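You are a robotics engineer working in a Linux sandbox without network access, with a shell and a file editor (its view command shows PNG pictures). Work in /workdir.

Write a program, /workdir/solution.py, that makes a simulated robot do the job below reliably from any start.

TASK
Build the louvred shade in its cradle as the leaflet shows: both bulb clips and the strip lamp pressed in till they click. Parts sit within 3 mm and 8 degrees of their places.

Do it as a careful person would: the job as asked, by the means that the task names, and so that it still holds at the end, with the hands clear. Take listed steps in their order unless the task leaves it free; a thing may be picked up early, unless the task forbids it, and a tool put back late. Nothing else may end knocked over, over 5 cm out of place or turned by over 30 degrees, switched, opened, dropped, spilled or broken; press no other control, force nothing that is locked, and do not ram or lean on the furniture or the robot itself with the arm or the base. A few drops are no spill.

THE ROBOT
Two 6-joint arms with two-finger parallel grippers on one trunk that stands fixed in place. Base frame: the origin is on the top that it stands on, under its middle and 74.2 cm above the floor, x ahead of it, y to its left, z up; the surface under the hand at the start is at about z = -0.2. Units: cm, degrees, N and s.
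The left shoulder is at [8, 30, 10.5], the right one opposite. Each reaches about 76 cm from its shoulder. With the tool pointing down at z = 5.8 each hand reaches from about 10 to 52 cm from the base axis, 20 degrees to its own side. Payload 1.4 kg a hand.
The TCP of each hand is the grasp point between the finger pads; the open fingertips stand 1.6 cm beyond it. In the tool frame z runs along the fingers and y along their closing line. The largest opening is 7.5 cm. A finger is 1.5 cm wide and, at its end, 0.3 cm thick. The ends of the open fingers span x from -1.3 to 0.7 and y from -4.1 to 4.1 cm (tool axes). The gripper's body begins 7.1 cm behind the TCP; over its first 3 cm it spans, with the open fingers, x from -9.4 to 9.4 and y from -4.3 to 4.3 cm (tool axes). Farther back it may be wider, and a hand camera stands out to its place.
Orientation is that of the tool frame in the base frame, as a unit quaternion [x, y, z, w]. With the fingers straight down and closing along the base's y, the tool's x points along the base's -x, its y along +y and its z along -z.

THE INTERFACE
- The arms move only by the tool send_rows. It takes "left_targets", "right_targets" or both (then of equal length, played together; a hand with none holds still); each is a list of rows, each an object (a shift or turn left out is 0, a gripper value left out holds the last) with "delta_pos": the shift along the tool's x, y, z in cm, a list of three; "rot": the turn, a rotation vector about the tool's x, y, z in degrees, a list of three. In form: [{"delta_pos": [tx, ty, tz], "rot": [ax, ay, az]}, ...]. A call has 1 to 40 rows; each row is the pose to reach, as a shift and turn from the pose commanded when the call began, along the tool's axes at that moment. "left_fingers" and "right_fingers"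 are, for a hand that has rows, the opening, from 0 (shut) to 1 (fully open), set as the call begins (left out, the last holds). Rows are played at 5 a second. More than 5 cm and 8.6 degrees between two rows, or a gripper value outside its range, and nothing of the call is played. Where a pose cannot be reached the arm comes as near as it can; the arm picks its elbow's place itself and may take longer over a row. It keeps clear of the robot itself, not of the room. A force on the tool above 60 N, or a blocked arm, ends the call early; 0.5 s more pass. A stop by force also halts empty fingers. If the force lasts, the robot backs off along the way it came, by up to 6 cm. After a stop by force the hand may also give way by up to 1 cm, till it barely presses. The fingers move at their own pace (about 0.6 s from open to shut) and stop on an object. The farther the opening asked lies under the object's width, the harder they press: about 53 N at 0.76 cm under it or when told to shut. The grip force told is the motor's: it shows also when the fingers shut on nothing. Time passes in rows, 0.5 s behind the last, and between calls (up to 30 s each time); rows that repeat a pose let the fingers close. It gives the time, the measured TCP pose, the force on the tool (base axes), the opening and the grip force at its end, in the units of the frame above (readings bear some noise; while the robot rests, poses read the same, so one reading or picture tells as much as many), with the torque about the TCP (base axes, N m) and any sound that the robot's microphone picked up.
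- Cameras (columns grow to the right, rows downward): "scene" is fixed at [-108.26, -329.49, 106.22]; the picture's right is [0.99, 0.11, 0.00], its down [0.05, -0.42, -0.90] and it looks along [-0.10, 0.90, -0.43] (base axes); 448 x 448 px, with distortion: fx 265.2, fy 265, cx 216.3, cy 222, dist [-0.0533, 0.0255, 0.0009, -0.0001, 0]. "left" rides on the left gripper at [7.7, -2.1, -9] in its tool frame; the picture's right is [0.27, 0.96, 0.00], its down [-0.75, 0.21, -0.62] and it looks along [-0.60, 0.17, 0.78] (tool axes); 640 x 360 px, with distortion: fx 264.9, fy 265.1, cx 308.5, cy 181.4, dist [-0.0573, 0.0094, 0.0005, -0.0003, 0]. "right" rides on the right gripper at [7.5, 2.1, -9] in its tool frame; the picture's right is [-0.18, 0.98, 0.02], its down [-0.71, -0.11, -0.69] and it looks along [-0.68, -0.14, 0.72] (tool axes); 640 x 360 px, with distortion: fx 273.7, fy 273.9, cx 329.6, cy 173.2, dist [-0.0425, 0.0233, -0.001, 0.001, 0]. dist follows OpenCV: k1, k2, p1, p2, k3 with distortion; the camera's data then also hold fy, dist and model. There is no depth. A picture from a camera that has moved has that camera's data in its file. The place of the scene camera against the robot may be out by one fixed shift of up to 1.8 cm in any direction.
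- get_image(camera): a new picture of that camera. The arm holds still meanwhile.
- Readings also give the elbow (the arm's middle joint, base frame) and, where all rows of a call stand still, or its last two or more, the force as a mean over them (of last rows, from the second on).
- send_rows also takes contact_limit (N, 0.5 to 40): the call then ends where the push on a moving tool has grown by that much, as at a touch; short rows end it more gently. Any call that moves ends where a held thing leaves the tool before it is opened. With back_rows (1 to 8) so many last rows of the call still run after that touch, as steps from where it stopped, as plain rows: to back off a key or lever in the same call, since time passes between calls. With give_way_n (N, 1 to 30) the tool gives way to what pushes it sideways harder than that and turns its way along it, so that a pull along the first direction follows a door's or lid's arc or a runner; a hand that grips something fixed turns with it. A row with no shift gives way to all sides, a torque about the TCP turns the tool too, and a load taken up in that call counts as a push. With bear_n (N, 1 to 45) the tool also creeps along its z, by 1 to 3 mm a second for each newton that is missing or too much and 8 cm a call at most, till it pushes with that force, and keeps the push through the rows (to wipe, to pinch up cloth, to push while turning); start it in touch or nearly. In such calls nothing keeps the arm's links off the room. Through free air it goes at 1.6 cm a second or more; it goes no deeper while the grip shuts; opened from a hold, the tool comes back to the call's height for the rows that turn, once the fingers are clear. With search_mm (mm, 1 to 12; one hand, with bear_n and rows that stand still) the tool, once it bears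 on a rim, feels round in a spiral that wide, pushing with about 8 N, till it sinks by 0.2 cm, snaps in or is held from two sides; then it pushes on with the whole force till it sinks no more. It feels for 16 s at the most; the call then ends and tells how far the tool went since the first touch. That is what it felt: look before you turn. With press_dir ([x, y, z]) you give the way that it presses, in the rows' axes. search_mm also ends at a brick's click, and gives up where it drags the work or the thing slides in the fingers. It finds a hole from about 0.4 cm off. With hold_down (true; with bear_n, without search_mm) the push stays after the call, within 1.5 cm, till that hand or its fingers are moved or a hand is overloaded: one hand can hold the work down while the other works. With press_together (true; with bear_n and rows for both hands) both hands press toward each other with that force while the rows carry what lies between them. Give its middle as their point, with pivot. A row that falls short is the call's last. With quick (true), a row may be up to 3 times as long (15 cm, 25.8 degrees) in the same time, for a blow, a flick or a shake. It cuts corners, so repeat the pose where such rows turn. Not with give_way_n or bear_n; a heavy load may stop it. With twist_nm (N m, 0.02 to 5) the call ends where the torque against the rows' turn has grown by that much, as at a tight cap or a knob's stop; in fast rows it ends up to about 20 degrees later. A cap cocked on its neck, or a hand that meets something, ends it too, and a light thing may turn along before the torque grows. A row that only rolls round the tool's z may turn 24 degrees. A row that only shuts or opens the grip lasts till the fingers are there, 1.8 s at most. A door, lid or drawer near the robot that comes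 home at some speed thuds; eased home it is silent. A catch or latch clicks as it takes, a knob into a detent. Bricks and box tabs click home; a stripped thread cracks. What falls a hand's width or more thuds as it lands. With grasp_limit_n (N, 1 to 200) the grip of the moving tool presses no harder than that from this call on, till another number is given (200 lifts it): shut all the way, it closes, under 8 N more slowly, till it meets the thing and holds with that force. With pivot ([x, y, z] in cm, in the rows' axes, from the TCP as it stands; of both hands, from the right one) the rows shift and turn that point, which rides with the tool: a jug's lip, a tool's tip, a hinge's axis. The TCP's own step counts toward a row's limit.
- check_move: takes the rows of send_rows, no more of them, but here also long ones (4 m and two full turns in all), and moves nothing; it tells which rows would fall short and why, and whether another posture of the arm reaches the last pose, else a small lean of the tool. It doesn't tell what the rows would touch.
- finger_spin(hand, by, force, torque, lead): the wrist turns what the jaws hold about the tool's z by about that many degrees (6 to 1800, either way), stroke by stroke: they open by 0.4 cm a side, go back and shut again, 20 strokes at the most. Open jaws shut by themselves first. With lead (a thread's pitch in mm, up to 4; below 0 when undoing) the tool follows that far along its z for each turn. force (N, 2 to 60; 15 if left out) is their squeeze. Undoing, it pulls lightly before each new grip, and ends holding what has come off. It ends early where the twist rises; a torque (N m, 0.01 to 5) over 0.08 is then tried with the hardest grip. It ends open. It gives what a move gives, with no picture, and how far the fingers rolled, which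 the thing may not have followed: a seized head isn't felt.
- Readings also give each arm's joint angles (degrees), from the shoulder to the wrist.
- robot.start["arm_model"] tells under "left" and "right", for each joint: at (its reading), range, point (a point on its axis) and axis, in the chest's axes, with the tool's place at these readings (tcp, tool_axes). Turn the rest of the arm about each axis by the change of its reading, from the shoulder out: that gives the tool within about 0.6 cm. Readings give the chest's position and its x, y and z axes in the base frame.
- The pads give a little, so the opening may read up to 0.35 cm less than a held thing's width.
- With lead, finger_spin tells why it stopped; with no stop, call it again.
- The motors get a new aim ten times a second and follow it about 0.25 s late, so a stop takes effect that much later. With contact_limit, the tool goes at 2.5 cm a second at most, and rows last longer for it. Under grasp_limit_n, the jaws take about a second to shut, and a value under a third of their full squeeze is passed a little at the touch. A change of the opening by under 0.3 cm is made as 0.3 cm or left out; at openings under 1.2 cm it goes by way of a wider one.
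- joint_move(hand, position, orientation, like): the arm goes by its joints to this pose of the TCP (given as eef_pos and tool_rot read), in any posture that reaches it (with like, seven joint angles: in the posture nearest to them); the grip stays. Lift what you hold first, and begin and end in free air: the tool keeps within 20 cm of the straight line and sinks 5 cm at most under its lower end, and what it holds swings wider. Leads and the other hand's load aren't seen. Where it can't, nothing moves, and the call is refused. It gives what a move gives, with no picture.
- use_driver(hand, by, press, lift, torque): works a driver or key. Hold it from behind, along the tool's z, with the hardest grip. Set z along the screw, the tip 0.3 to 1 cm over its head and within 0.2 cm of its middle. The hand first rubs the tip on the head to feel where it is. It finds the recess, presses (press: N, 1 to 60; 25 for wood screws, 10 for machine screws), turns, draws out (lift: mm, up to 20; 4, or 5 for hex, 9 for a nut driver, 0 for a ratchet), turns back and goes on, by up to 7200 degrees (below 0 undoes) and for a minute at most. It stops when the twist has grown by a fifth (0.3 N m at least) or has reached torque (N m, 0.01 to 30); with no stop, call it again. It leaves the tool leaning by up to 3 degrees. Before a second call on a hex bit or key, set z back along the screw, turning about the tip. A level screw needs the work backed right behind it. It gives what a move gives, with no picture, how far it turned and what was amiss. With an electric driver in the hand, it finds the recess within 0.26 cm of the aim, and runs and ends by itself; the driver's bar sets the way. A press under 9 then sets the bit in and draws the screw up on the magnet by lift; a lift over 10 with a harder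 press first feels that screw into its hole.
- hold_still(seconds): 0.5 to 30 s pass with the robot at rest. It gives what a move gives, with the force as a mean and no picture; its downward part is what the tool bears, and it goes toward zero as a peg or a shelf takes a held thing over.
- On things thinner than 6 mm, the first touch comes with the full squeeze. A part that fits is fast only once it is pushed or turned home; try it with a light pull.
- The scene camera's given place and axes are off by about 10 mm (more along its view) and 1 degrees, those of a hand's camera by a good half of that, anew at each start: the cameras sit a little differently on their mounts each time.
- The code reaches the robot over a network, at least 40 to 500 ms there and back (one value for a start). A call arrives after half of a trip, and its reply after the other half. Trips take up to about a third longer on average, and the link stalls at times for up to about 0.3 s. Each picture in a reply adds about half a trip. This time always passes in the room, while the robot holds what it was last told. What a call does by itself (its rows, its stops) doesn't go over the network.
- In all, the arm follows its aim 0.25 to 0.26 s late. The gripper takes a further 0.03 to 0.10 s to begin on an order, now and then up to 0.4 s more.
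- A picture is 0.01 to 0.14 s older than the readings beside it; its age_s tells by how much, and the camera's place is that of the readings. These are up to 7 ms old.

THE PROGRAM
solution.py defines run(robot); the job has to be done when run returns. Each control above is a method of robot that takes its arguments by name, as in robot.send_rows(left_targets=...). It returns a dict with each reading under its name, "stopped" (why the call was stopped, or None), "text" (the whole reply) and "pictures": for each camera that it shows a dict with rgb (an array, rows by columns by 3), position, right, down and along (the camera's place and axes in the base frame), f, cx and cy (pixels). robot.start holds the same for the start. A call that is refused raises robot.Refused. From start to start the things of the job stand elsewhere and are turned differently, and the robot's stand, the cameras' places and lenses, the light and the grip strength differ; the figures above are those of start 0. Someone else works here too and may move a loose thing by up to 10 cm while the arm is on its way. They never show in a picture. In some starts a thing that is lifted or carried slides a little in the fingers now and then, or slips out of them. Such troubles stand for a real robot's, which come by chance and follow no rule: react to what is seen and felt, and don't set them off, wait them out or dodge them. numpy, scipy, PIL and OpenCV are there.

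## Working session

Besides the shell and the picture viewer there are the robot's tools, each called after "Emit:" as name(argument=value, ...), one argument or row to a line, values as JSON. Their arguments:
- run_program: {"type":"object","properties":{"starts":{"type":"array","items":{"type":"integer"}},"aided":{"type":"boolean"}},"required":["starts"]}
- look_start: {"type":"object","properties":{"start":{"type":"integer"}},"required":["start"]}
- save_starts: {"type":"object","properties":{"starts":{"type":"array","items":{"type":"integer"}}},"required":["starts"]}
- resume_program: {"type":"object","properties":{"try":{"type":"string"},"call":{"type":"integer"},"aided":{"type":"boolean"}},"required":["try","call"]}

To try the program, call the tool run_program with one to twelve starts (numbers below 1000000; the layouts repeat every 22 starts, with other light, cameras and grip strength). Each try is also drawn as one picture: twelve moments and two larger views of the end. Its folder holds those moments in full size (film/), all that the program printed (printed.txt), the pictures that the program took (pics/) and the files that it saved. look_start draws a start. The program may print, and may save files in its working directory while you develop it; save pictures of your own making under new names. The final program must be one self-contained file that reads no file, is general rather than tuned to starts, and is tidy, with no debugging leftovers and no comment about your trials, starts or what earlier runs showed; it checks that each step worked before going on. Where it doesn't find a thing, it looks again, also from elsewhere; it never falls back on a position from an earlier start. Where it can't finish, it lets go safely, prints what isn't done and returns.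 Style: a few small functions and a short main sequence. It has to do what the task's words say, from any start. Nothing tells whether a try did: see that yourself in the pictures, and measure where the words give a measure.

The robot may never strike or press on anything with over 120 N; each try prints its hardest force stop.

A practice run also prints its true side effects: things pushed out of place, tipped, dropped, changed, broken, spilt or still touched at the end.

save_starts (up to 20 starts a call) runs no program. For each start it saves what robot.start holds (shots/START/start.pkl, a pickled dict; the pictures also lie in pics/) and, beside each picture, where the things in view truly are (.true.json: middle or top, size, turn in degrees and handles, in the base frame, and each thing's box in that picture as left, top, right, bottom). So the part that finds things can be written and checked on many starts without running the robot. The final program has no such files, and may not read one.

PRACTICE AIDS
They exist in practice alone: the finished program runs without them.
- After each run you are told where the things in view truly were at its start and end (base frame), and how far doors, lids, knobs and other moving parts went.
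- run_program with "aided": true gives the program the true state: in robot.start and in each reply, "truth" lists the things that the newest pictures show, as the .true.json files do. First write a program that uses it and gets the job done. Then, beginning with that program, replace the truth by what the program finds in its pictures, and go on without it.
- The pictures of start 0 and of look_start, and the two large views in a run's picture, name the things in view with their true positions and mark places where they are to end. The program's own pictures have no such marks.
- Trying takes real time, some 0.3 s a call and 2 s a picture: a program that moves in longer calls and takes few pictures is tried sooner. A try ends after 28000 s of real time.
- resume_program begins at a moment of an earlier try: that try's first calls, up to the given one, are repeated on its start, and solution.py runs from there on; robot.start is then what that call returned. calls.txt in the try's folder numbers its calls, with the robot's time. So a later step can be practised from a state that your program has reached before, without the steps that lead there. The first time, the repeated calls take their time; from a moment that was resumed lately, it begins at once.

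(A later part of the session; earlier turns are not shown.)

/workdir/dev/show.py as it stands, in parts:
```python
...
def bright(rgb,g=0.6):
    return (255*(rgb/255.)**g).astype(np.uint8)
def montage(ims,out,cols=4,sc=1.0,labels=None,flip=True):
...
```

```bash
cd /workdir && cat dev/geo.py dev/pfit.py dev/s2.py dev/s3.py dev/plan1.py dev/ortho.py dev/t1.py; python -c "
import pickle
print(pickle.load(open('dev/par1.pkl','rb')))"
```

```text
exec(open('dev/core.py').read()); exec(open('dev/params.py').read())
import inspect
def mk(f,kw={}):
    r=f(**kw); return Shape(r[0],r[1],r[2] if len(r)>2 else ())
FUN={k[2:]:v for k,v in list(globals().items()) if k.startswith('f_')}
PAR={k:{n:p.default for n,p in inspect.signature(f).parameters.items()} for k,f in FUN.items()}
if os.path.exists('dev/par.pkl'):
    for k,v in pickle.load(open('dev/par.pkl','rb')).items(): PAR[k].update({a:b for a,b in v.items() if a in PAR[k]})
def fing(d): 
    def f(**kw):
        a,b,c=f_finger(**kw); return [s*[1,d,1] for s in a],b,[s*[1,d,1] for s in c]
    return f
HAND={1:mk(fing(1),PAR['finger']),-1:mk(fing(-1),PAR['finger']),0:Shape([],plain=[box((-9.4,1.0),(-7,7),(-10,-6.3))])}
log=pickle.load(open('runs/005_start0/log.pkl','rb'))
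W=World(); V={}
for i,e in enumerate(log[:99]):
    po={}
    for h in SIDES:
        c=W.chains[h]; q=c.read(e['r']); lag=c.solve(e['cmd'])[0]-q if h==e['h'] else 0
        po[h]=(q,c.weight(q)-STIFFNESS*lag,e['r'][h+'_finger_gap'])
    V[i]=View(e['h'],e['pic'],po); V[i].i=i; W.postures=po
for h in SIDES:
    Xs=np.array([untwist(inv(W.chains[h].tool(V[i].postures[h][0]))@campose(log[i]['pic'])) for i in V if V[i].side==h]); W.mounts[h]=twist(Xs.mean(0))
F,M=pickle.load(open('dev/match0.pkl','rb')); OV=[]
for a,b,ia,ib in M:
    ok=np.linalg.norm(F[a][ia]-F[b][ib],axis=1)>0.03
    if ok.sum()>=14: OV.append(Overlap((V[a],V[b]),[unit(np.c_[F[k][j[ok]],np.ones(ok.sum())]) for k,j in ((a,ia),(b,ib))]))
B={}
def add(name,kind,T,sp): 
    B[name]=W.add(name,mk(FUN[kind],PAR[kind])); B[name].kind=kind; W.put(B[name],table,T,sp)
table=W.add('table',None); W.put(table,None,shift(z=-.2),[.001,.001,.5,.7,.7,.001])
flat=[.5,.5,.002,.01,.01,2]
at=lambda x,y,z,yaw:shift(x,y,z)@turn('z',yaw)
add('cradle','cradle',at(37.07,-2.77,-.2,-87),flat); add('trough','trough',at(28.3,19.9,-.2,51.3),flat); add('reflector','reflector',at(19.9,-11.25,-.2,100.2),flat)
RK=at(42,-26.6,-.2,3); add('rack','rack',RK,flat)
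for k,x in enumerate((-7.45,-4.35,-1.35,1.6,4.5,7.2)): add(f'l{k}','louvre',RK@shift(x,0,.38),[.2,.2,.03,.1,3,1])
for k,x in enumerate((-10.25,10.25)): add(f'c{k}','cheek',RK@shift(x,0,.38),[.2,.2,.03,.1,1,1])
add('lamp','lamp',at(48.4,.8,1.95,-86.8),[.5,.5,.3,.01,.3,2])
add('clip0','clip',at(24.05,-30.15,.66,97)@turn('y',90)@shift(z=-1.42),[.01,.3,.3,20,.01,.01])
for j in W.jaws: j.kind='finger'
W.x[0]=0.975; W.P[0,0]=1e-10
P0=W.P.copy(); X0=W.x.copy()
views=list(V.values())
from scipy.spatial import cKDTree
class POutline(Outline):
    def __init__(s,world,view,thing,reach):
        super().__init__(world,view,thing,reach)
        if len(s.points): s.D=thing.shape.D[thing.shape.tree.query(s.points)[1]]
        s.p0=s.points
    def equations(s,world,cameras,blur):
        ix=PIX[s.thing.kind]; s.points=s.p0+s.D@world.x[ix]
        rows,miss,[(v,A)]=super().equations(world,cameras,blur)
        R=world.pose(s.thing,s.view)[:3,:3]
        ex=np.einsum('ni,nik->nk',rows[:,:3]@R,s.D); E=np.zeros((len(ix),A.shape[1])); E[range(len(ix)),ix]=1
        return np.c_[rows,ex],miss,[(v,np.vstack([A,E]))]
def dshape(f,kw):
    S=mk(f,kw); S.tree=cKDTree(S.points); key=lambda s:np.c_[s.points,2*(s.n1+s.n2),2*np.abs(s.tangents)]; D=[]
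    for k in kw:
        S2=mk(f,{**kw,k:kw[k]+0.005}); d,j=cKDTree(key(S2)).query(key(S)); e=S2.points[j]-S.points
        e-=S2.tangents[j]*np.sum(e*S2.tangents[j],1)[:,None]; e[norm(e)>0.02]=0; D.append(e/0.005)
    S.D=np.stack(D,-1); return S
PIX={}
def setup_params():
    for k in PAR:
        PIX[k]=len(W.x)+np.arange(len(PAR[k])); W.x=np.pad(W.x,(0,len(PAR[k]))); W.P=np.pad(W.P,(0,len(PAR[k])))
        W.P[PIX[k],PIX[k]]=[(0.001 if (k,n) in FIXED else 0.3 if k=='finger' else 0.07)**2 for n in PAR[k]]
def rebuild():
    S={k:dshape(FUN[k],PAR[k]) for k in {b.kind for b in B.values()}}
    for b in B.values(): b.shape=S[b.kind]
    for d in (1,-1):
        s=dshape(fing(d),PAR['finger'])
        for j in W.jaws:
            if j.direction==d: j.shape=s
def absorb():
    for k in PAR:
        for n,i in zip(PAR[k],PIX[k]): PAR[k][n]+=W.x[i]; W.x[i]=0
def report():
    for k in PAR: print(k,' '.join(f'{n}={v:.3f}' for n,v in PAR[k].items()))
PLAN={'left': [[-0.2, 19.8, 86.8, 77.2, 10.5, 22.8], [18.7, 26.3, 86.1, 79.4, 23.1, 33.1], [-29.5, 6.0, 97.0, 61.6, 20.2, 30.8], [-5.9, 4.8, 102.4, 64.8, 4.3, 13.3], [-3.1, 9.6, 99.6, 61.0, -5.6, -31.4], [8.3, 4.1, 104.0, 69.8, -5.2, -49.3], [7.9, -1.9, 112.1, 72.5, -1.1, -100.4], [-35.9, -27.1, 130.8, 66.7, 3.2, -93.9], [-61.7, -27.5, 132.3, 48.1, -21.3, -70.4], [-85.1, -21.8, 131.4, 61.7, -41.1, -73.1], [-50.1, -8.4, 117.5, 62.7, -9.0, -41.3], [-69.7, 4.2, 115.9, 39.3, -9.6, -49.7], [-59.2, -3.3, 118.4, 37.7, 8.2, -57.8], [-57.0, 1.0, 122.1, 40.3, 1.5, -108.2], [-26.2, 5.3, 112.8, 24.4, -11.0, -81.5], [-28.2, 8.1, 102.7, 45.2, 21.2, -53.1], [-39.5, 5.4, 91.5, 55.6, 2.7, -56.1], [-27.6, 19.6, 89.9, 47.1, -16.9, -51.0], [-31.1, 30.4, 73.2, 57.4, -15.9, -40.5], [-57.3, 35.9, 66.4, 64.0, -27.4, -34.2], [-66.5, 33.9, 78.3, 76.9, -5.0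, -20.4], [-42.2, 29.6, 76.2, 54.3, 4.0, 3.5], [-37.2, 26.6, 79.2, 60.7, 14.9, -70.8], [-19.4, 19.8, 97.0, 68.0, 37.4, -71.8], [-1.5, 33.4, 82.1, 73.8, 40.6, -94.0], [-58.3, 25.5, 84.5, 73.5, 1.5, -96.2], [-9.9, 12.8, 93.1, 78.7, 12.2, -32.2], [-10.8, 11.7, 93.0, 79.4, 19.2, -29.6], [-11.3, -4.8, 103.8, 84.6, 13.2, 53.2], [-20.1, -6.1, 101.0, 82.6, -2.7, 56.8], [-48.4, -9.0, 115.5, 79.4, -17.9, 82.0], [-65.8, -13.5, 122.4, 70.1, 3.0, 86.2], [-70.8, 3.1, 109.2, 69.2, -13.1, 46.7], [-62.8, 6.2, 100.5, 81.6, -17.3, -2.8], [-71.3, 33.9, 68.7, 84.0, -22.9, 50.9], [-63.5, 42.3, 63.6, 84.1, -31.1, 97.1], [-54.3, 27.8, 72.4, 59.4, -14.6, 105.0], [-51.7, 13.2, 82.0, 79.8, -15.6, 109.8], [-5.7, 3.9, 99.8, 80.6, 39.8, 100.5], [25.2, -16.8, 129.8, 65.5, 35.1, -52.9], [27.0, -30.9, 133.8, 66.4, 23.5, -106.0]], 'right': [[33.1, 26.5, 81.7, 49.0, 4.9, 7.0], [27.8, 26.5, 81.1, 49.1, -10.8, 12.5], [26.8, 13.4, 96.3, 54.3, -7.2, -28.0], [40.0, 3.9, 98.4, 63.4, 0.4, -7.8], [45.5, 1.7, 106.8, 57.1, 11.0, 3.4], [48.1, -0.9, 106.6, 57.6, 18.6, -16.3], [55.9, 4.7, 93.1, 63.8, 7.8, -31.0], [62.7, 0.4, 116.4, 80.3, 5.4, -63.1], [75.9, -8.0, 128.1, 69.5, 17.2, -62.8], [89.2, 9.1, 131.0, 60.2, 38.7, -45.6], [92.9, 20.1, 113.0, 84.4, 23.9, -39.4], [40.6, 12.0, 107.0, 81.3, 34.4, -63.8], [13.3, 16.2, 85.6, 83.2, 9.3, -60.4], [22.1, 25.1, 72.8, 77.4, 20.9, -72.8], [-3.4, 17.3, 82.2, 76.9, -13.5, -93.8], [-25.9, 23.3, 81.9, 84.5, -26.9, -63.5], [12.2, 9.8, 94.5, 84.7, -29.7, 41.9], [0.1, 18.8, 83.9, 84.9, 0.8, 69.7], [-8.1, -3.7, 111.7, 68.6, -9.5, 73.7], [-21.6, 8.9, 108.4, 64.4, -31.8, 74.8], [-10.4, 9.7, 98.5, 70.2, -28.3, 110.4], [9.6, -2.9, 105.3, 73.3, 2.1, 110.4], [2.8, -3.5, 120.7, 48.6, -30.4, 106.9], [19.6, 13.0, 107.7, 36.8, -33.0, 89.7], [47.8, 18.2, 90.4, 58.8, 2.1, 92.7], [43.2, 20.1, 80.4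, 76.4, 6.2, 41.7], [34.1, 38.7, 60.3, 78.9, 11.3, 82.3], [28.0, 36.3, 64.3, 79.8, 8.0, 94.0], [-2.5, 1.2, 121.4, 75.8, 15.0, 56.4], [-5.5, -9.8, 130.1, 66.9, 11.3, 45.8], [-6.4, -7.2, 128.3, 65.7, 10.1, 28.9], [-4.0, -2.3, 125.0, 61.4, -3.0, 9.5], [0.6, -5.6, 127.4, 58.6, 3.3, -5.0], [8.4, -4.0, 125.9, 59.4, 17.5, -4.1], [12.8, -3.9, 126.5, 64.6, 24.6, 11.7], [-16.8, 7.5, 118.1, 72.9, 1.1, 25.2], [-9.1, -21.3, 131.3, 53.5, -20.0, 32.5], [-22.4, -16.5, 130.2, 56.5, -25.7, 53.2], [72.3, -9.0, 128.9, 74.7, 29.3, 58.3], [64.1, 1.5, 118.5, 76.7, 19.3, 34.8], [74.4, 4.9, 110.8, 64.6, 36.5, 6.8], [39.9, -16.1, 133.4, 50.7, 29.2, -37.0], [28.1, -6.0, 115.1, 64.8, 14.4, -78.6], [34.8, -8.1, 108.7, 59.1, -3.0, -75.8]]}
def run(robot):
    A={h:Arm(robot,h) for h in ('left','right')}
    log=[]
    def snap(a,tag):
        p=robot.get_image(camera=a.h)
        log.append(dict(h=a.h,tag=tag,pic=p['pictures'][a.h],truth=p.get('truth'),r={k:v for k,v in a.r.items() if k not in('truth','text')},cmd=a.cmd))
    def up(a,q):
        T=a.kin.fk(q); T[2,3]=max(T[2,3],14); return a.kin.ik(T,q)[0]
    def go(a,q):
        q0=a.kin.ik(a.cmd,a.q)[0]; W=[q0,up(a,q0),up(a,q),q]; P=[]
        for u,v in zip(W,W[1:]):
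            n=int(max(1,np.abs(v-u).sum()/6)); P+=[a.kin.fk(u+(v-u)*k/n) for k in range(1,n+1)]
        a.send(P+[P[-1]]*2)
        if a.r['stopped']: print('STOP',a.r['text'])
    for h,a in A.items():
        for q in PLAN[h]:
            go(a,np.array(q)); snap(a,'view')
        s=1 if h=='left' else -1
        go(a,a.view_q(np.array([38,8*s,22.]),(60,5*s,16))[0])
        for f in (1,.75,.5,.25,.1,0,1):
            a.send([a.cmd]*4,fingers=f); snap(a,'finger')
        go(a,a.kin.at)
    L,R=A['left'],A['right']
    go(L,L.view_q(np.array([30,22,22.]),(30,-10,16))[0])
    for yaw in (0,60,120,-60):
        go(R,R.kin.ik(pose([30,-10,12],rot('z',yaw)@DOWN))[0]); L.r=R.r; snap(L,'hand')
    pickle.dump(log,open('log.pkl','wb'))
def run(robot):
    np.set_printoptions(precision=2,suppress=True,linewidth=200)
    a=Arm(robot,'right'); k=a.kin; c=Chain('right')
    def show(tag):
        q=c.read(a.r); print(tag,a.r['clock'],q-q0,k.ik(a.cmd)[0]-q,np.array(a.r['right_eef_pos'])-k.fk(q0)[:3,3],a.r['stopped'] or ''); return q
    q0=k.ik(pose([30,-8,9],DOWN))[0]
    a.jmove(q0); show('arrive')
    for i in range(4): a.send([a.cmd]*2); show('same')
    a.r=robot.hold_still(seconds=5); show('hold')
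    for d in (0.3,0.6,0.8,1.0,1.1,1.2,1.3,1.4,1.5,1.6,1.7,1.8,1.9,2.0,2.1,2.2,2.3,2.4,2.5,1.5,1,.8,.6,.5,.4,.3,.2,.1,0,-.1,-.2):
        a.send([k.fk(q0+d)]); show(f'ramp {d:5.2f}')
    rng=np.random.default_rng(0)
    for t in range(4):
        q0=q0+rng.uniform(-3,3,6)
        a.send([k.fk(q0+s*A*np.array([.5,1,1,1,.9,.9])) for A,s in zip(np.arange(1.4,0.45,-.08),[1,-1]*9) for _ in range(3)]+[k.fk(q0)]); show('dither')
    fr=np.array([.45,1,.9,.9,.8,.8])
    for t in range(5):
        q=c.read(a.r); q0=q0+rng.uniform(-2,2,6); qc=q0+0.75*fr*np.sign(q0-q); sg=np.sign(q0-q)
        for it in range(6):
            a.send([k.fk(qc)]); q=show(f'loop {it}')
            e=q0-q; same=np.sign(e)==sg; big=np.abs(e)>0.04
            qc=np.where(big,np.where(same,qc+0.8*e,q0+0.75*fr*np.sign(e)),q0); sg=np.where(big,np.sign(e),0)
import sys; sys.path.insert(0,'dev')
from base0 import *
class Rb: start=pickle.load(open('shots/0/start.pkl','rb'))
np.set_printoptions(precision=1,suppress=True)
rng=np.random.default_rng(0)
body=np.array([[0,4,1.6],[0,-4,1.6],[9.4,4,-7],[9.4,-4,-7],[-9.4,5,-7],[-9.4,-5,-7]])
def height(p):
    x,y=p[:2]
    h=3.
    if x>47: h=max(h,4+(x-47)*2.5)
    if 26<x and -35<y<-17: h=max(h,9.5)
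    if 14<x<42 and 3<y<38: h=max(h,8.0)
    if 26<x and -20<y<20: h=max(h,6.5)
    return h
def sample(a,target,n,dist,spread):
    out=[]
    tries=0
    while len(out)<n:
        tries+=1
        if tries%3000==0: dist=(dist[0]+1,dist[1]+1); print(target,dist)
        t=np.array(target)+rng.uniform(-1,1,3)*spread
        R=Rot.from_rotvec(np.r_[rng.uniform(-1,1,2)*0.75,0]).as_matrix()@rot('z',rng.uniform(-180,180))@DOWN
        C=pose((0,0,0),R)@a.X
        ray=C[:3,:3]@np.array([rng.uniform(-.3,.3),rng.uniform(-.35,-.1),1]); ray/=np.linalg.norm(ray)
        eye=t-ray*rng.uniform(*dist)
        G=pose(eye-C[:3,3],R)
        if any(p[2]<height(p) for p in body@R.T+G[:3,3]): continue
        if G[0,3]<14: continue
        q,e=a.kin.ik(G)
        if e>0.05 or abs(q[5])>112 or q[3]>86 or q[2]<30 or q[2]>135: continue
        out.append(q)
    return out
def order(qs,q):
    out=[];qs=list(qs)
    while qs:
        i=np.argmin([np.abs(x-q).sum() for x in qs]); q=qs.pop(i); out.append(q)
    return out
L=Arm(Rb,'left'); R=Arm(Rb,'right')
ql=sample(L,(27,20,2),8,(20,30),(3,3,0))+sample(L,(34,30,3),6,(10,17),(1,1,0))+sample(L,(20,11,3),6,(10,17),(1,1,0))+sample(L,(36,2,1),12,(16,30),(3,8,0))+sample(L,(47,10,2),4,(12,20),(1,2,0))+sample(L,(18,-2,0),5,(12,20),(1,2,0))
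qr=sample(R,(41,-26,2),9,(15,28),(5,1,0))+sample(R,(32,-26,3),5,(12,18),(1,1,0))+sample(R,(24,-29.7,.6),8,(10,13),(0,0,0))+sample(R,(36,-4,1),12,(16,30),(3,8,0))+sample(R,(48,-7,2),4,(12,20),(1,2,0))+sample(R,(20,-14,0),6,(12,24),(1,5,0))
plan={'left':[q.round(1).tolist() for q in order(ql,L.kin.at)],'right':[q.round(1).tolist() for q in order(qr,R.kin.at)]}
open('dev/s2.py','w').write('PLAN='+repr(plan)+'''
def run(robot):
    A={h:Arm(robot,h) for h in ('left','right')}
    log=[]
    def snap(a,tag):
        p=robot.get_image(camera=a.h)
        log.append(dict(h=a.h,tag=tag,pic=p['pictures'][a.h],truth=p.get('truth'),r={k:v for k,v in a.r.items() if k not in('truth','text')},cmd=a.cmd))
    def up(a,q):
        T=a.kin.fk(q); T[2,3]=max(T[2,3],14); return a.kin.ik(T,q)[0]
    def go(a,q):
        q0=a.kin.ik(a.cmd,a.q)[0]; W=[q0,up(a,q0),up(a,q),q]; P=[]
        for u,v in zip(W,W[1:]):
            n=int(max(1,np.abs(v-u).sum()/6)); P+=[a.kin.fk(u+(v-u)*k/n) for k in range(1,n+1)]
        a.send(P+[P[-1]]*2)
        if a.r['stopped']: print('STOP',a.r['text'])
    for h,a in A.items():
        for q in PLAN[h]:
            go(a,np.array(q)); snap(a,'view')
        s=1 if h=='left' else -1
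        go(a,a.view_q(np.array([38,8*s,22.]),(60,5*s,16))[0])
        for f in (1,.75,.5,.25,.1,0,1):
            a.send([a.cmd]*4,fingers=f); snap(a,'finger')
        go(a,a.kin.at)
    L,R=A['left'],A['right']
    go(L,L.view_q(np.array([30,22,22.]),(30,-10,16))[0])
    for yaw in (0,60,120,-60):
        go(R,R.kin.ik(pose([30,-10,12],rot('z',yaw)@DOWN))[0]); L.r=R.r; snap(L,'hand')
    pickle.dump(log,open('log.pkl','wb'))
''')
import sys; sys.path.insert(0,'dev')
from base0 import *; from show import *
log=pickle.load(open('runs/005_start0/log.pkl','rb')); C=pickle.load(open('dev/cams0.pkl','rb'))
FM={}
for h,polys in (('left',[[(232,126),(175,360),(0,360),(0,285),(30,255)],[(390,162),(510,305),(540,360),(305,360),(320,342),(355,342),(370,185)]]),('right',[[(233,133),(252,160),(258,322),(290,324),(315,360),(50,360),(105,272)],[(400,113),(565,272),(588,312),(530,360),(424,360)]])):
    m=np.ones((360,640),np.uint8)
    for p in polys: cv2.fillPoly(m,[np.array(p)],0)
    FM[h]=m
def ortho(ids,T,u0,u1,v0,v1,ppc=40,grid=True,g=0.55):
    U,V=np.meshgrid(np.arange(u0,u1,1/ppc),np.arange(v1,v0,-1/ppc)); P=np.stack([U,V,0*U,0*U+1],-1)@T.T
    out=[]
    for i in ids:
        p=log[i]['pic']; c=P@inv(C[i]).T; z=np.maximum(c[...,2],.1)
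        x=(c[...,0]/z*p['f']+p['cx']).astype(np.float32); y=(c[...,1]/z*p['fy']+p['cy']).astype(np.float32)
        o=cv2.remap(bright(undist(p),g),x,y,cv2.INTER_CUBIC).astype(np.float32); o[cv2.remap(FM[log[i]['h']],x,y,0)==0]=np.nan; out.append(o)
    o=np.nan_to_num(np.nanmean(out,0)).astype(np.uint8)
    if grid:
      st=1 if ppc>=25 else 5
      for u in range(int(np.ceil(u0/st))*st,int(u1)+1,st):
        cv2.putText(o,str(u),(int((u-u0)*ppc)-5,o.shape[0]-3),0,0.35,(0,255,255),1)
        for v in range(int(np.ceil(v0/st))*st,int(v1)+1,st):
            cv2.circle(o,(round((u-u0)*ppc),round((v1-v)*ppc)),1,(0,255,255),-1); cv2.putText(o,str(v),(0,int((v1-v)*ppc)+3),0,0.35,(0,255,255),1)
    return o
def fr(x,y,z,yaw,s=0.975): return pose((x,y,z),rot('z',yaw)*s)
def top(z): return pose((0,0,z))
def side(y): return pose((0,y,0),rot('x',90))
def end(x): return pose((x,0,0),rot('z',90)@rot('x',90))
import warnings; warnings.simplefilter('ignore')
CR=fr(37.07,-2.77,-.2,-87); TR=fr(28.25,19.85,-.2,51.4); RF=fr(19.95,-11.25,-.2,100); RK=fr(42,-26.6,-.2,3)
exec(open('dev/geo.py').read()); exec(open('dev/pfit.py').read())
FIXED={('reflector','t'),('louvre','t'),('rack','H')}
setup_params(); P0=W.P.copy()
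W.adjust(views,lambda b:OV,(20,6,2,.8))
def measure(blur):
    o=[POutline(W,v,t,int(2.5*blur)+1) for v in views for t in list(B.values())+[j for j in W.jaws if j.direction and j.side==v.side and (log[v.i]['tag']=='finger' or v.i%6==0)]]
    return [x for x in o if len(x.points)>5]+[Fix(o) for o in OV]
class Fix:
    def __init__(s,o): s.o=o
    def equations(s,w,c,b): return s.o.equations(w,c,0.6)
rebuild(); W.P=P0.copy(); ii=np.concatenate([PIX[k] for k in PAR if k!='finger']); W.P[ii,ii]=1e-8; W.adjust(views,measure,(4,2,1.5,1))
for blur in (1,.9,.8,.8):
    t=time.time(); rebuild(); W.P=P0.copy(); W.adjust(views,measure,(blur,)); absorb(); print(blur,time.time()-t)
rebuild(); report()
print(W.x[1:29],W.x[29:57],W.pose(table)[2,3],sep='\n')
for n,b in B.items(): print(n,untwist(W.pose(b)),untwist(inv(W.pose(B['rack']))@W.pose(b)),W.support(views,b))
print(np.std([v.wobble[6*SIDES.index(v.side):][:6] for v in views],0))
pickle.dump(PAR,open('dev/par1.pkl','wb')); pickle.dump((W.x,[v.wobble for v in views]),open('dev/state1.pkl','wb'))
montage([overlay(W,V[i],[B[k] for k in n],z=3,crop=(780,500)) for i,n in ((4,['trough']),(18,['lamp']),(77,['clip0']),(52,['l2','l3']),(74,['c0']),(20,['reflector']))],'pics/m.png',2)
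{'trough': {'L': np.float64(13.999966207764647), 'W': np.float64(4.188798062324877), 't': np.float64(0.2697628566212505), 'H': np.float64(5.552514385028897), 'zs': np.float64(4.353517480587651), 'zc': np.float64(4.4), 'p': np.float64(3.202888995068354), 'sw': np.float64(0.16511729744411746), 'c0': np.float64(12.645186823718566), 'c1': np.float64(13.575467204370273), 'R': np.float64(2.3453459602099107), 'px': np.float64(10.997301329606492), 'pr': np.float64(0.2887167262836162), 'ph': np.float64(1.1946309873068903), 'ph2': np.float64(1.5254183235821734), 'fl': np.float64(0.3)}, 'cradle': {'L': np.float64(15.191381100413793), 'W': np.float64(5.581676802929021), 'H': np.float64(1.043809671752373), 'p0': np.float64(7.423723457256349), 'p1': np.float64(9.591118779709268), 'pi': np.float64(4.307229648415332), 'po': np.float64(5.589971120554264), 'ph': np.float64(4.472145694367229), 'pc': np.float64(3.930873460679364), 'pt': np.float64(4.587849433419376), 'e0': np.float64(14.120076052644622), 'e1': np.float64(15.204655219845812), 'ew': np.float64(2.3799730417752243), 'eh': np.float64(3.074636964004779), 'ec': np.float64(2.5243705513944703), 'et': np.float64(14.403937945346916), 'sx': np.float64(12.524423744276017), 'sy': np.float64(4.601464950307816), 'sr': np.float64(0.3152416447425801)}, 'reflector': {'L': np.float64(12.403384506502327), 'W': np.float64(1.594231281069463), 't': np.float64(0.09712900895064012), 'wl': np.float64(9.50090475537555), 'wy': np.float64(2.4861063065002167), 'wz': np.float64(1.3160222072705168), 'hx': np.float64(11.013441793218917), 'hr': np.float64(0.35068953287160415)}, 'clip': {'T': np.float64(0.8609316391307436), 'W': np.float64(1.362675330086123), 'H': np.float64(2.8424712507884005), 'b': np.float64(1.3217264334793626), 'i': np.float64(0.6982539104206216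)}, 'lamp': {'L': np.float64(11.541265217692878), 'r': np.float64(0.596936901629397), 'l0': np.float64(9.814012917824574), 'r0': np.float64(0.7999044180316389), 'l1': np.float64(9.433109482357974), 'R': np.float64(1.2468434620914597)}, 'louvre': {'t': np.float64(0.1167970974956924), 'W': np.float64(4.672041079364292), 'H': np.float64(2.85583806279275), 'c': np.float64(0.28189631381828384)}, 'cheek': {'t': np.float64(0.38244487933941684), 'W': np.float64(4.675637925374213), 'H': np.float64(6.552104890178667), 'c': np.float64(0.6320153452542034), 'w': np.float64(3.7694350929842337), 'zs': np.float64(4.021421015412641), 'R': np.float64(1.9022946481189125)}, 'rack': {'L': np.float64(11.973625240956164), 'W': np.float64(3.9780925685369803), 'H': np.float64(0.3889389746212396), 'l': np.float64(11.98832420932368), 'y0': np.float64(2.508963774043809), 'y1': np.float64(3.493062185860344), 'h': np.float64(1.5933112079633776)}, 'finger': {'z0': np.float64(1.3520599250459493), 'f0': np.float64(0.5897372363334981), 'b0': np.float64(-0.579984327066187), 'i0': np.float64(-0.05524932105198612), 't0': np.float64(0.2831809929866845), 'z1': np.float64(-1.2690276774491813), 't1': np.float64(0.751905529297687), 'z2': np.float64(-4.948725998250642), 'f2': np.float64(0.600962392362309), 'b2': np.float64(-6.348951505261731), 'i2': np.float64(0.29497574033939666), 't2': np.float64(2.2861209259248585)}}
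```

```bash
cd /workdir && ls pics runs/005_start0 runs/006_start0; python -c "
import json,glob
for s in range(20):
    seen={}
    for f in sorted(glob.glob(f'shots/{s}/pics/*.true.json')):
        d=json.load(open(f))
        if s==0 and 'scene' in f: print(json.dumps(d)[:1500])
"; cat runs/006_start0/printed.txt | tail -20; cat runs/006_start0/calls.txt | head
```

```text
pics:
m.png
m2.png

runs/005_start0:
calls.txt
film
film.png
log.pkl
pics
printed.txt
solution.py

runs/006_start0:
calls.txt
film
film.png
pics
printed.txt
solution.py
{"time_s": 0.0, "things": [{"name": "slotted trough", "centre": [27.1, 20.4, 2.5], "size": [27.3, 8.2, 5.5], "yaw": 53.0, "tilt": 0, "foot_top_z": [-0.2, 5.2], "box": [339, 181, 347, 191]}, {"name": "brass louvre", "centre": [34.6, -26.3, 1.6], "size": [0.2, 9.2, 2.8], "yaw": 5.0, "tilt": 3, "foot_top_z": [0.1, 3.0]}, {"name": "brass louvre", "centre": [37.6, -26.0, 1.6], "size": [0.2, 9.2, 2.8], "yaw": 5.0, "tilt": 3, "foot_top_z": [0.1, 3.0]}, {"name": "brass louvre", "centre": [40.6, -25.8, 1.6], "size": [0.2, 9.2, 2.8], "yaw": 5.0, "tilt": 3, "foot_top_z": [0.1, 3.0]}, {"name": "brass louvre", "centre": [43.5, -25.5, 1.6], "size": [0.2, 9.2, 2.8], "yaw": 5.0, "tilt": 3, "foot_top_z": [0.1, 3.0]}, {"name": "brass louvre", "centre": [46.4, -25.3, 1.6], "size": [0.2, 9.2, 2.8], "yaw": 5.0, "tilt": 3, "foot_top_z": [0.1, 3.0]}, {"name": "brass louvre", "centre": [49.2, -25.1, 1.6], "size": [0.2, 9.2, 2.8], "yaw": 5.0, "tilt": 3, "foot_top_z": [0.1, 3.0]}, {"name": "walnut end cheek", "centre": [31.7, -26.5, 3.4], "size": [0.8, 9.2, 6.4], "yaw": 5.0, "tilt": 0, "foot_top_z": [0.1, 6.6], "box": [361, 194, 366, 201]}, {"name": "walnut end cheek", "centre": [52.2, -24.8, 3.4], "size": [0.8, 9.2, 6.4], "yaw": 5.0, "tilt": 0, "foot_top_z":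 [0.1, 6.6], "box": [378, 194, 384, 201]}, {"name": "bulb clip", "centre": [39.5, -36.1, 0.6], "size": [1.8, 2.7, 2.8], "yaw": 39.0, "tilt": 90, "foot_top_z": [-0.2, 1.5]}, {"name": "strip lamp", "centre": [47.8, 1.9, 1.9], "size": [22.7, 2.4, 2.4
ramp -0.10 38.5 [0.54 1.33 0.78 0.8  0.7  0.84] [-0.64 -1.43 -0.88 -0.9  -0.8  -0.94] [-0.67 -0.33 -0.96] 
ramp -0.20 39.4 [0.39 1.32 0.79 0.62 0.58 0.74] [-0.59 -1.52 -0.99 -0.82 -0.78 -0.94] [-0.58 -0.33 -0.97] 
dither 47.4 [ 0.15 -0.14  0.71 -0.48  0.15  0.05] [-0.15  0.14 -0.71  0.48 -0.15 -0.05] [-0.11 -0.03 -0.24] 
Traceback (most recent call last):
  File "solution.py", line 232, in run
    a.send([k.fk(q0+s*A*np.array([.5,1,1,1,.9,.9])) for A,s in zip(np.arange(1.4,0.45,-.08),[1,-1]*9) for _ in range(3)]+[k.fk(q0)]); show('dither')
    ~~~~~~^^^^^^^^^^^^^^^^^^^^^^^^^^^^^^^^^^^^^^^^^^^^^^^^^^^^^^^^^^^^^^^^^^^^^^^^^^^^^^^^^^^^^^^^^^^^^^^^^^^^^^^^^^^^^^^^^^^^^^^^^^
  File "solution.py", line 201, in send
    s.r=s.robot.send_rows(**a,**kw); s.cmd=P
        ~~~~~~~~~~~~~~~~~^^^^^^^^^^
Refused: row 1 steps farther than a row can; nothing moved
1 3.6 s send_rows
2 4.6 s send_rows
3 5.7 s send_rows
4 6.7 s send_rows
5 7.7 s send_rows
6 13.3 s hold_still
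7 14.2 s send_rows
8 15.2 s send_rows
9 16.0 s send_rows
10 16.9 s send_rows
```

```bash
cd /workdir && cat dev/base0.py; cat runs/006_start0/printed.txt | head -45; python - <<'E'
import json,glob
for s in range(20):
    seen={}
    for f in sorted(glob.glob(f'shots/{s}/pics/*.true.json')):
        d=json.load(open(f))
        for t in d['things']:
            seen[(t['name'],tuple(t['centre']))]=t
    print(s,'; '.join(f"{k[0].split()[-1]} {t['centre'][0]:.0f},{t['centre'][1]:.0f},{t['centre'][2]:.1f}@{t['yaw']:.0f}" for k,t in seen.items() if 'louvre' not in k[0]))
E
```

```text
import numpy as np, cv2, pickle, time
from scipy.spatial.transform import Rotation as Rot
from scipy.optimize import least_squares

def pose(p=(0,0,0), R=None):
    T=np.eye(4); T[:3,3]=p
    if R is not None: T[:3,:3]=R
    return T
def rot(axis, deg):
    return cv2.Rodrigues(np.radians(deg)*np.eye(3)['xyz'.index(axis)])[0]
def inv(T):
    return pose(-T[:3,:3].T@T[:3,3], T[:3,:3].T)
DOWN=np.diag([-1.,1,-1])
class Kin:
    def __init__(s,h):
        s.s=1 if h=='right' else -1; s.base=np.array([6,-30*s.s,10.5])
        s.lo=np.array([-148,-88,2,-88,-88,-118.]); s.hi=np.array([148,118,175,88,88,118.])
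    def canon(s,j): return np.array([s.s*j[0],j[1],j[3],j[4],s.s*(j[5]-90),s.s*j[6]])
    def frames(s,q):
        F=[pose(s.base,rot('z',q[0]))]
        for p,ax,a in (((2,0,0),'y',q[1]),((0,0,26.4),'y',q[2]-13.76),((0,0,25.224),'y',q[3]+13.76),((0,0,7.4),'x',q[4]),((0,0,0),'z',q[5]),((4.4,0,16.63),'z',0)):
            F.append(F[-1]@pose(p,rot(ax,a)))
        return F
    def fk(s,q): return s.frames(q)[-1]
    def jac(s,q):
        F=s.frames(q); A=np.array([f[:3,k] for f,k in zip(F,(2,1,1,1,0,2))]); P=np.array([f[:3,3] for f in F[:6]])
        return np.vstack([np.cross(A,F[-1][:3,3]-P).T,A.T])
    def ik(s,G,q=None):
        W=G[:3,3]-G[:3,:3]@[4.4,0,16.63]-s.base
        a=np.degrees(np.arctan2(W[1],W[0])); M=rot('z',-a)@G[:3,:3]
        p=np.arctan2(M[0,2],M[2,2])%(2*np.pi); b=-np.arcsin(M[1,2]); c=np.arctan2(M[1,0],M[1,1])
        r,z=np.hypot(W[0],W[1])-2-7.4*np.sin(p),W[2]-7.4*np.cos(p)
        ce=(r*r+z*z-26.4**2-25.224**2)/(2*26.4*25.224); e=np.arccos(np.clip(ce,-1,1))
        u=np.arctan2(r,z)-np.arctan2(25.224*np.sin(e),26.4+25.224*np.cos(e))
        q=np.array([a,*np.degrees([u,e,p-u-e,b,c])])+[0,0,13.76,-13.76,0,0]
        qc=np.clip(q,s.lo,s.hi)
        return qc,np.abs(q-qc).sum()+max(0,ce-1)*100
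def readpose(r,h):
    return pose(r[h+'_eef_pos'],Rot.from_quat(r[h+'_tool_rot']).as_matrix())
def campose(p):
    return pose(p['position'],Rot.from_matrix(np.array([p['right'],p['down'],p['along']]).T).as_matrix())
class Arm:
    def __init__(s,robot,h):
        s.robot=robot; s.h=h; r=robot.start
        s.kin=Kin(h)
        s.cmd=readpose(r,h); s.q=s.kin.canon(r[h+'_joint angles']); s.kin.at=s.q; s.X=inv(s.cmd)@campose(r['pictures'][h]); s.r=r
    def send(s,poses,fingers=None,**kw):
        for i in range(0,len(poses),40):
            rows=[]
            for P in poses[i:i+40]:
                D=inv(s.cmd)@P
                rows.append({'delta_pos':D[:3,3].tolist(),'rot':Rot.from_matrix(D[:3,:3]).as_rotvec(degrees=True).tolist()})
            a={s.h+'_targets':rows}
            if fingers is not None: a[s.h+'_fingers']=fingers
            s.r=s.robot.send_rows(**a,**kw); s.cmd=P
        s.q=s.kin.canon(s.r[s.h+'_joint angles'])
        return s.r
    def jmove(s,q1):
        q0=s.kin.ik(s.cmd,s.q)[0]
        n=int(max(2,np.abs(q1-q0).sum()/7))
        return s.send([s.kin.fk(q0+(q1-q0)*k/n) for k in range(1,n+1)])
    def view_q(s,eye,target):
        z=np.array(target,float)-eye; z/=np.linalg.norm(z); best=None
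        x=np.cross(z,[1,0.01,0.02]); x/=np.linalg.norm(x)
        R=np.array([x,np.cross(z,x),z]).T
        for a in range(0,360,15):
            G=pose(eye,R@rot('z',a))@inv(s.X)
            q,e=s.kin.ik(G)
            c=e*100+np.abs(q-s.kin.at).sum()
            if best is None or c<best[0]: best=(c,q,e)
        return best[1],best[2]
arrive 3.6 [-0.37  1.54 -0.84  1.18 -0.6  -1.36] [ 0.37 -1.54  0.84 -1.18  0.6   1.36] [-0.08 -0.21 -0.4 ] 
same 4.6 [-0.33  1.33 -0.68  0.84 -0.41 -0.76] [ 0.33 -1.33  0.68 -0.84  0.41  0.76] [-0.01 -0.15 -0.38] 
same 5.7 [-0.33  1.33 -0.68  0.84 -0.41 -0.76] [ 0.33 -1.33  0.68 -0.84  0.41  0.76] [-0.01 -0.15 -0.38] 
same 6.7 [-0.33  1.33 -0.68  0.84 -0.41 -0.76] [ 0.33 -1.33  0.68 -0.84  0.41  0.76] [-0.01 -0.15 -0.38] 
same 7.7 [-0.33  1.33 -0.68  0.84 -0.41 -0.76] [ 0.33 -1.33  0.68 -0.84  0.41  0.76] [-0.01 -0.15 -0.38] 
hold 13.3 [-0.33  1.33 -0.68  0.84 -0.41 -0.76] [ 0.33 -1.33  0.68 -0.84  0.41  0.76] [-0.01 -0.15 -0.38] 
ramp  0.30 14.2 [-0.29  1.29 -0.31  0.85 -0.39 -0.57] [ 0.59 -0.99  0.61 -0.55  0.69  0.87] [-0.16 -0.23 -0.49] 
ramp  0.60 15.2 [ 0.12  1.32  0.15  0.88 -0.09 -0.06] [ 0.48 -0.72  0.45 -0.28  0.69  0.66] [-0.44 -0.23 -0.69] 
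ramp  0.80 16.0 [0.33 1.38 0.18 0.94 0.1  0.13] [ 0.47 -0.58  0.62 -0.14  0.7   0.67] [-0.52 -0.2  -0.73] 
ramp  1.00 16.9 [0.66 1.39 0.23 0.98 0.29 0.24] [ 0.34 -0.39  0.77  0.02  0.71  0.76] [-0.64 -0.12 -0.76] 
ramp  1.10 17.7 [0.71 1.41 0.26 1.   0.41 0.44] [ 0.39 -0.31  0.84  0.1   0.69  0.66] [-0.66 -0.13 -0.79] 
ramp  1.20 18.5 [0.73 1.36 0.87 0.95 0.5  0.53] [ 0.47 -0.16  0.33  0.25  0.7   0.67] [-0.86 -0.3  -0.98] 
ramp  1.30 19.4 [0.86 1.36 0.87 1.05 0.79 0.64] [ 0.44 -0.06  0.43  0.25  0.51  0.66] [-0.89 -0.33 -0.99] 
ramp  1.40 20.2 [0.85 1.39 0.87 1.12 0.79 0.64] [0.55 0.01 0.53 0.28 0.61 0.76] [-0.91 -0.35 -1.  ] 
ramp  1.50 21.0 [0.87 1.37 0.88 1.05 0.78 0.64] [0.63 0.13 0.62 0.45 0.72 0.86] [-0.9  -0.33 -1.  ] 
ramp  1.60 21.9 [1.16 1.33 1.17 1.08 1.09 0.73] [0.44 0.27 0.43 0.52 0.51 0.87] [-1.07 -0.37 -1.09] 
ramp  1.70 22.7 [1.29 1.41 1.31 1.15 1.17 0.94] [0.41 0.29 0.39 0.55 0.53 0.76] [-1.18 -0.38 -1.18] 
ramp  1.80 23.5 [1.33 1.41 1.3  1.14 1.21 1.03] [0.47 0.39 0.5  0.66 0.59 0.77] [-1.18 -0.36 -1.18] 
ramp  1.90 24.3 [1.4  1.37 1.28 1.15 1.22 1.03] [0.5  0.53 0.62 0.75 0.68 0.87] [-1.2  -0.33 -1.15] 
ramp  2.00 25.2 [1.71 1.37 1.47 1.14 1.51 1.43] [0.29 0.63 0.53 0.86 0.49 0.57] [-1.33 -0.3  -1.23] 
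ramp  2.10 26.0 [1.74 1.39 1.44 1.19 1.6  1.54] [0.36 0.71 0.66 0.91 0.5  0.56] [-1.33 -0.3  -1.23] 
ramp  2.20 26.8 [1.9  1.43 1.6  1.22 1.67 1.54] [0.3  0.77 0.6  0.98 0.53 0.66] [-1.45 -0.31 -1.31] 
ramp  2.30 27.7 [1.86 1.45 1.58 1.49 1.69 1.64] [0.44 0.85 0.72 0.81 0.61 0.66] [-1.51 -0.39 -1.29] 
ramp  2.40 28.5 [1.91 1.42 1.71 1.54 1.82 1.63] [0.49 0.98 0.69 0.86 0.58 0.77] [-1.57 -0.46 -1.32] 
ramp  2.50 29.3 [1.91 1.42 1.71 1.64 1.82 1.63] [0.59 1.08 0.79 0.86 0.68 0.87] [-1.6  -0.48 -1.31] 
ramp  1.50 30.1 [1.63 1.38 1.68 1.55 1.7  1.63] [-0.13  0.12 -0.18 -0.05 -0.2  -0.13] [-1.48 -0.53 -1.28] 
ramp  1.00 31.0 [1.54 1.37 1.68 1.45 1.6  1.53] [-0.54 -0.37 -0.68 -0.45 -0.6  -0.53] [-1.43 -0.52 -1.28] 
ramp  0.80 31.8 [1.29 1.36 1.65 1.33 1.47 1.54] [-0.49 -0.56 -0.85 -0.53 -0.67 -0.74] [-1.31 -0.55 -1.27] 
ramp  0.60 32.6 [1.23 1.35 1.66 1.14 1.4  1.43] [-0.63 -0.75 -1.06 -0.54 -0.8  -0.83] [-1.24 -0.52 -1.28] 
ramp  0.50 33.5 [1.05 1.33 1.7  1.02 1.29 1.24] [-0.55 -0.83 -1.2  -0.52 -0.79 -0.74] [-1.17 -0.56 -1.29] 
ramp  0.40 34.3 [1.07 1.37 1.61 1.1  1.29 1.24] [-0.67 -0.97 -1.21 -0.7  -0.89 -0.84] [-1.17 -0.55 -1.28] 
ramp  0.30 35.1 [0.74 1.35 1.61 1.02 1.   1.24] [-0.44 -1.05 -1.31 -0.72 -0.7  -0.94] [-1.07 -0.59 -1.26] 
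ramp  0.20 36.0 [0.71 1.31 1.37 0.91 0.91 0.93] [-0.51 -1.11 -1.17 -0.71 -0.71 -0.73] [-0.95 -0.51 -1.16] 
ramp  0.10 36.8 [0.62 1.31 1.18 0.93 0.91 0.83] [-0.52 -1.21 -1.08 -0.83 -0.81 -0.73] [-0.85 -0.5  -1.09] 
ramp  0.00 37.6 [0.6  1.32 1.12 0.85 0.82 0.83] [-0.6  -1.32 -1.12 -0.85 -0.82 -0.83] [-0.81 -0.45 -1.08] 
ramp -0.10 38.5 [0.54 1.33 0.78 0.8  0.7  0.84] [-0.64 -1.43 -0.88 -0.9  -0.8  -0.94] [-0.67 -0.33 -0.96] 
ramp -0.20 39.4 [0.39 1.32 0.79 0.62 0.58 0.74] [-0.59 -1.52 -0.99 -0.82 -0.78 -0.94] [-0.58 -0.33 -0.97] 
dither 47.4 [ 0.15 -0.14  0.71 -0.48  0.15  0.05] [-0.15  0.14 -0.71  0.48 -0.15 -0.05] [-0.11 -0.03 -0.24] 
Traceback (most recent call last):
  File "solution.py", line 232, in run
    a.send([k.fk(q0+s*A*np.array([.5,1,1,1,.9,.9])) for A,s in zip(np.arange(1.4,0.45,-.08),[1,-1]*9) for _ in range(3)]+[k.fk(q0)]); show('dither')Traceback (most recent call last):
  File "<stdin>", line 8, in <module>
  File "<stdin>", line 8, in <genexpr>
KeyError: 'yaw'
```

```bash
cd /workdir && python - <<'E'
import sys; sys.path.insert(0,'dev')
import pickle
from show import *
log=pickle.load(open('runs/005_start0/log.pkl','rb'))
ids=[4,18,20,41,52,60,77,92]
montage([bright(log[i]['pic']['rgb']) for i in ids],'pics/m.png',2,labels=ids)
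E
```

```text
(no output)
```

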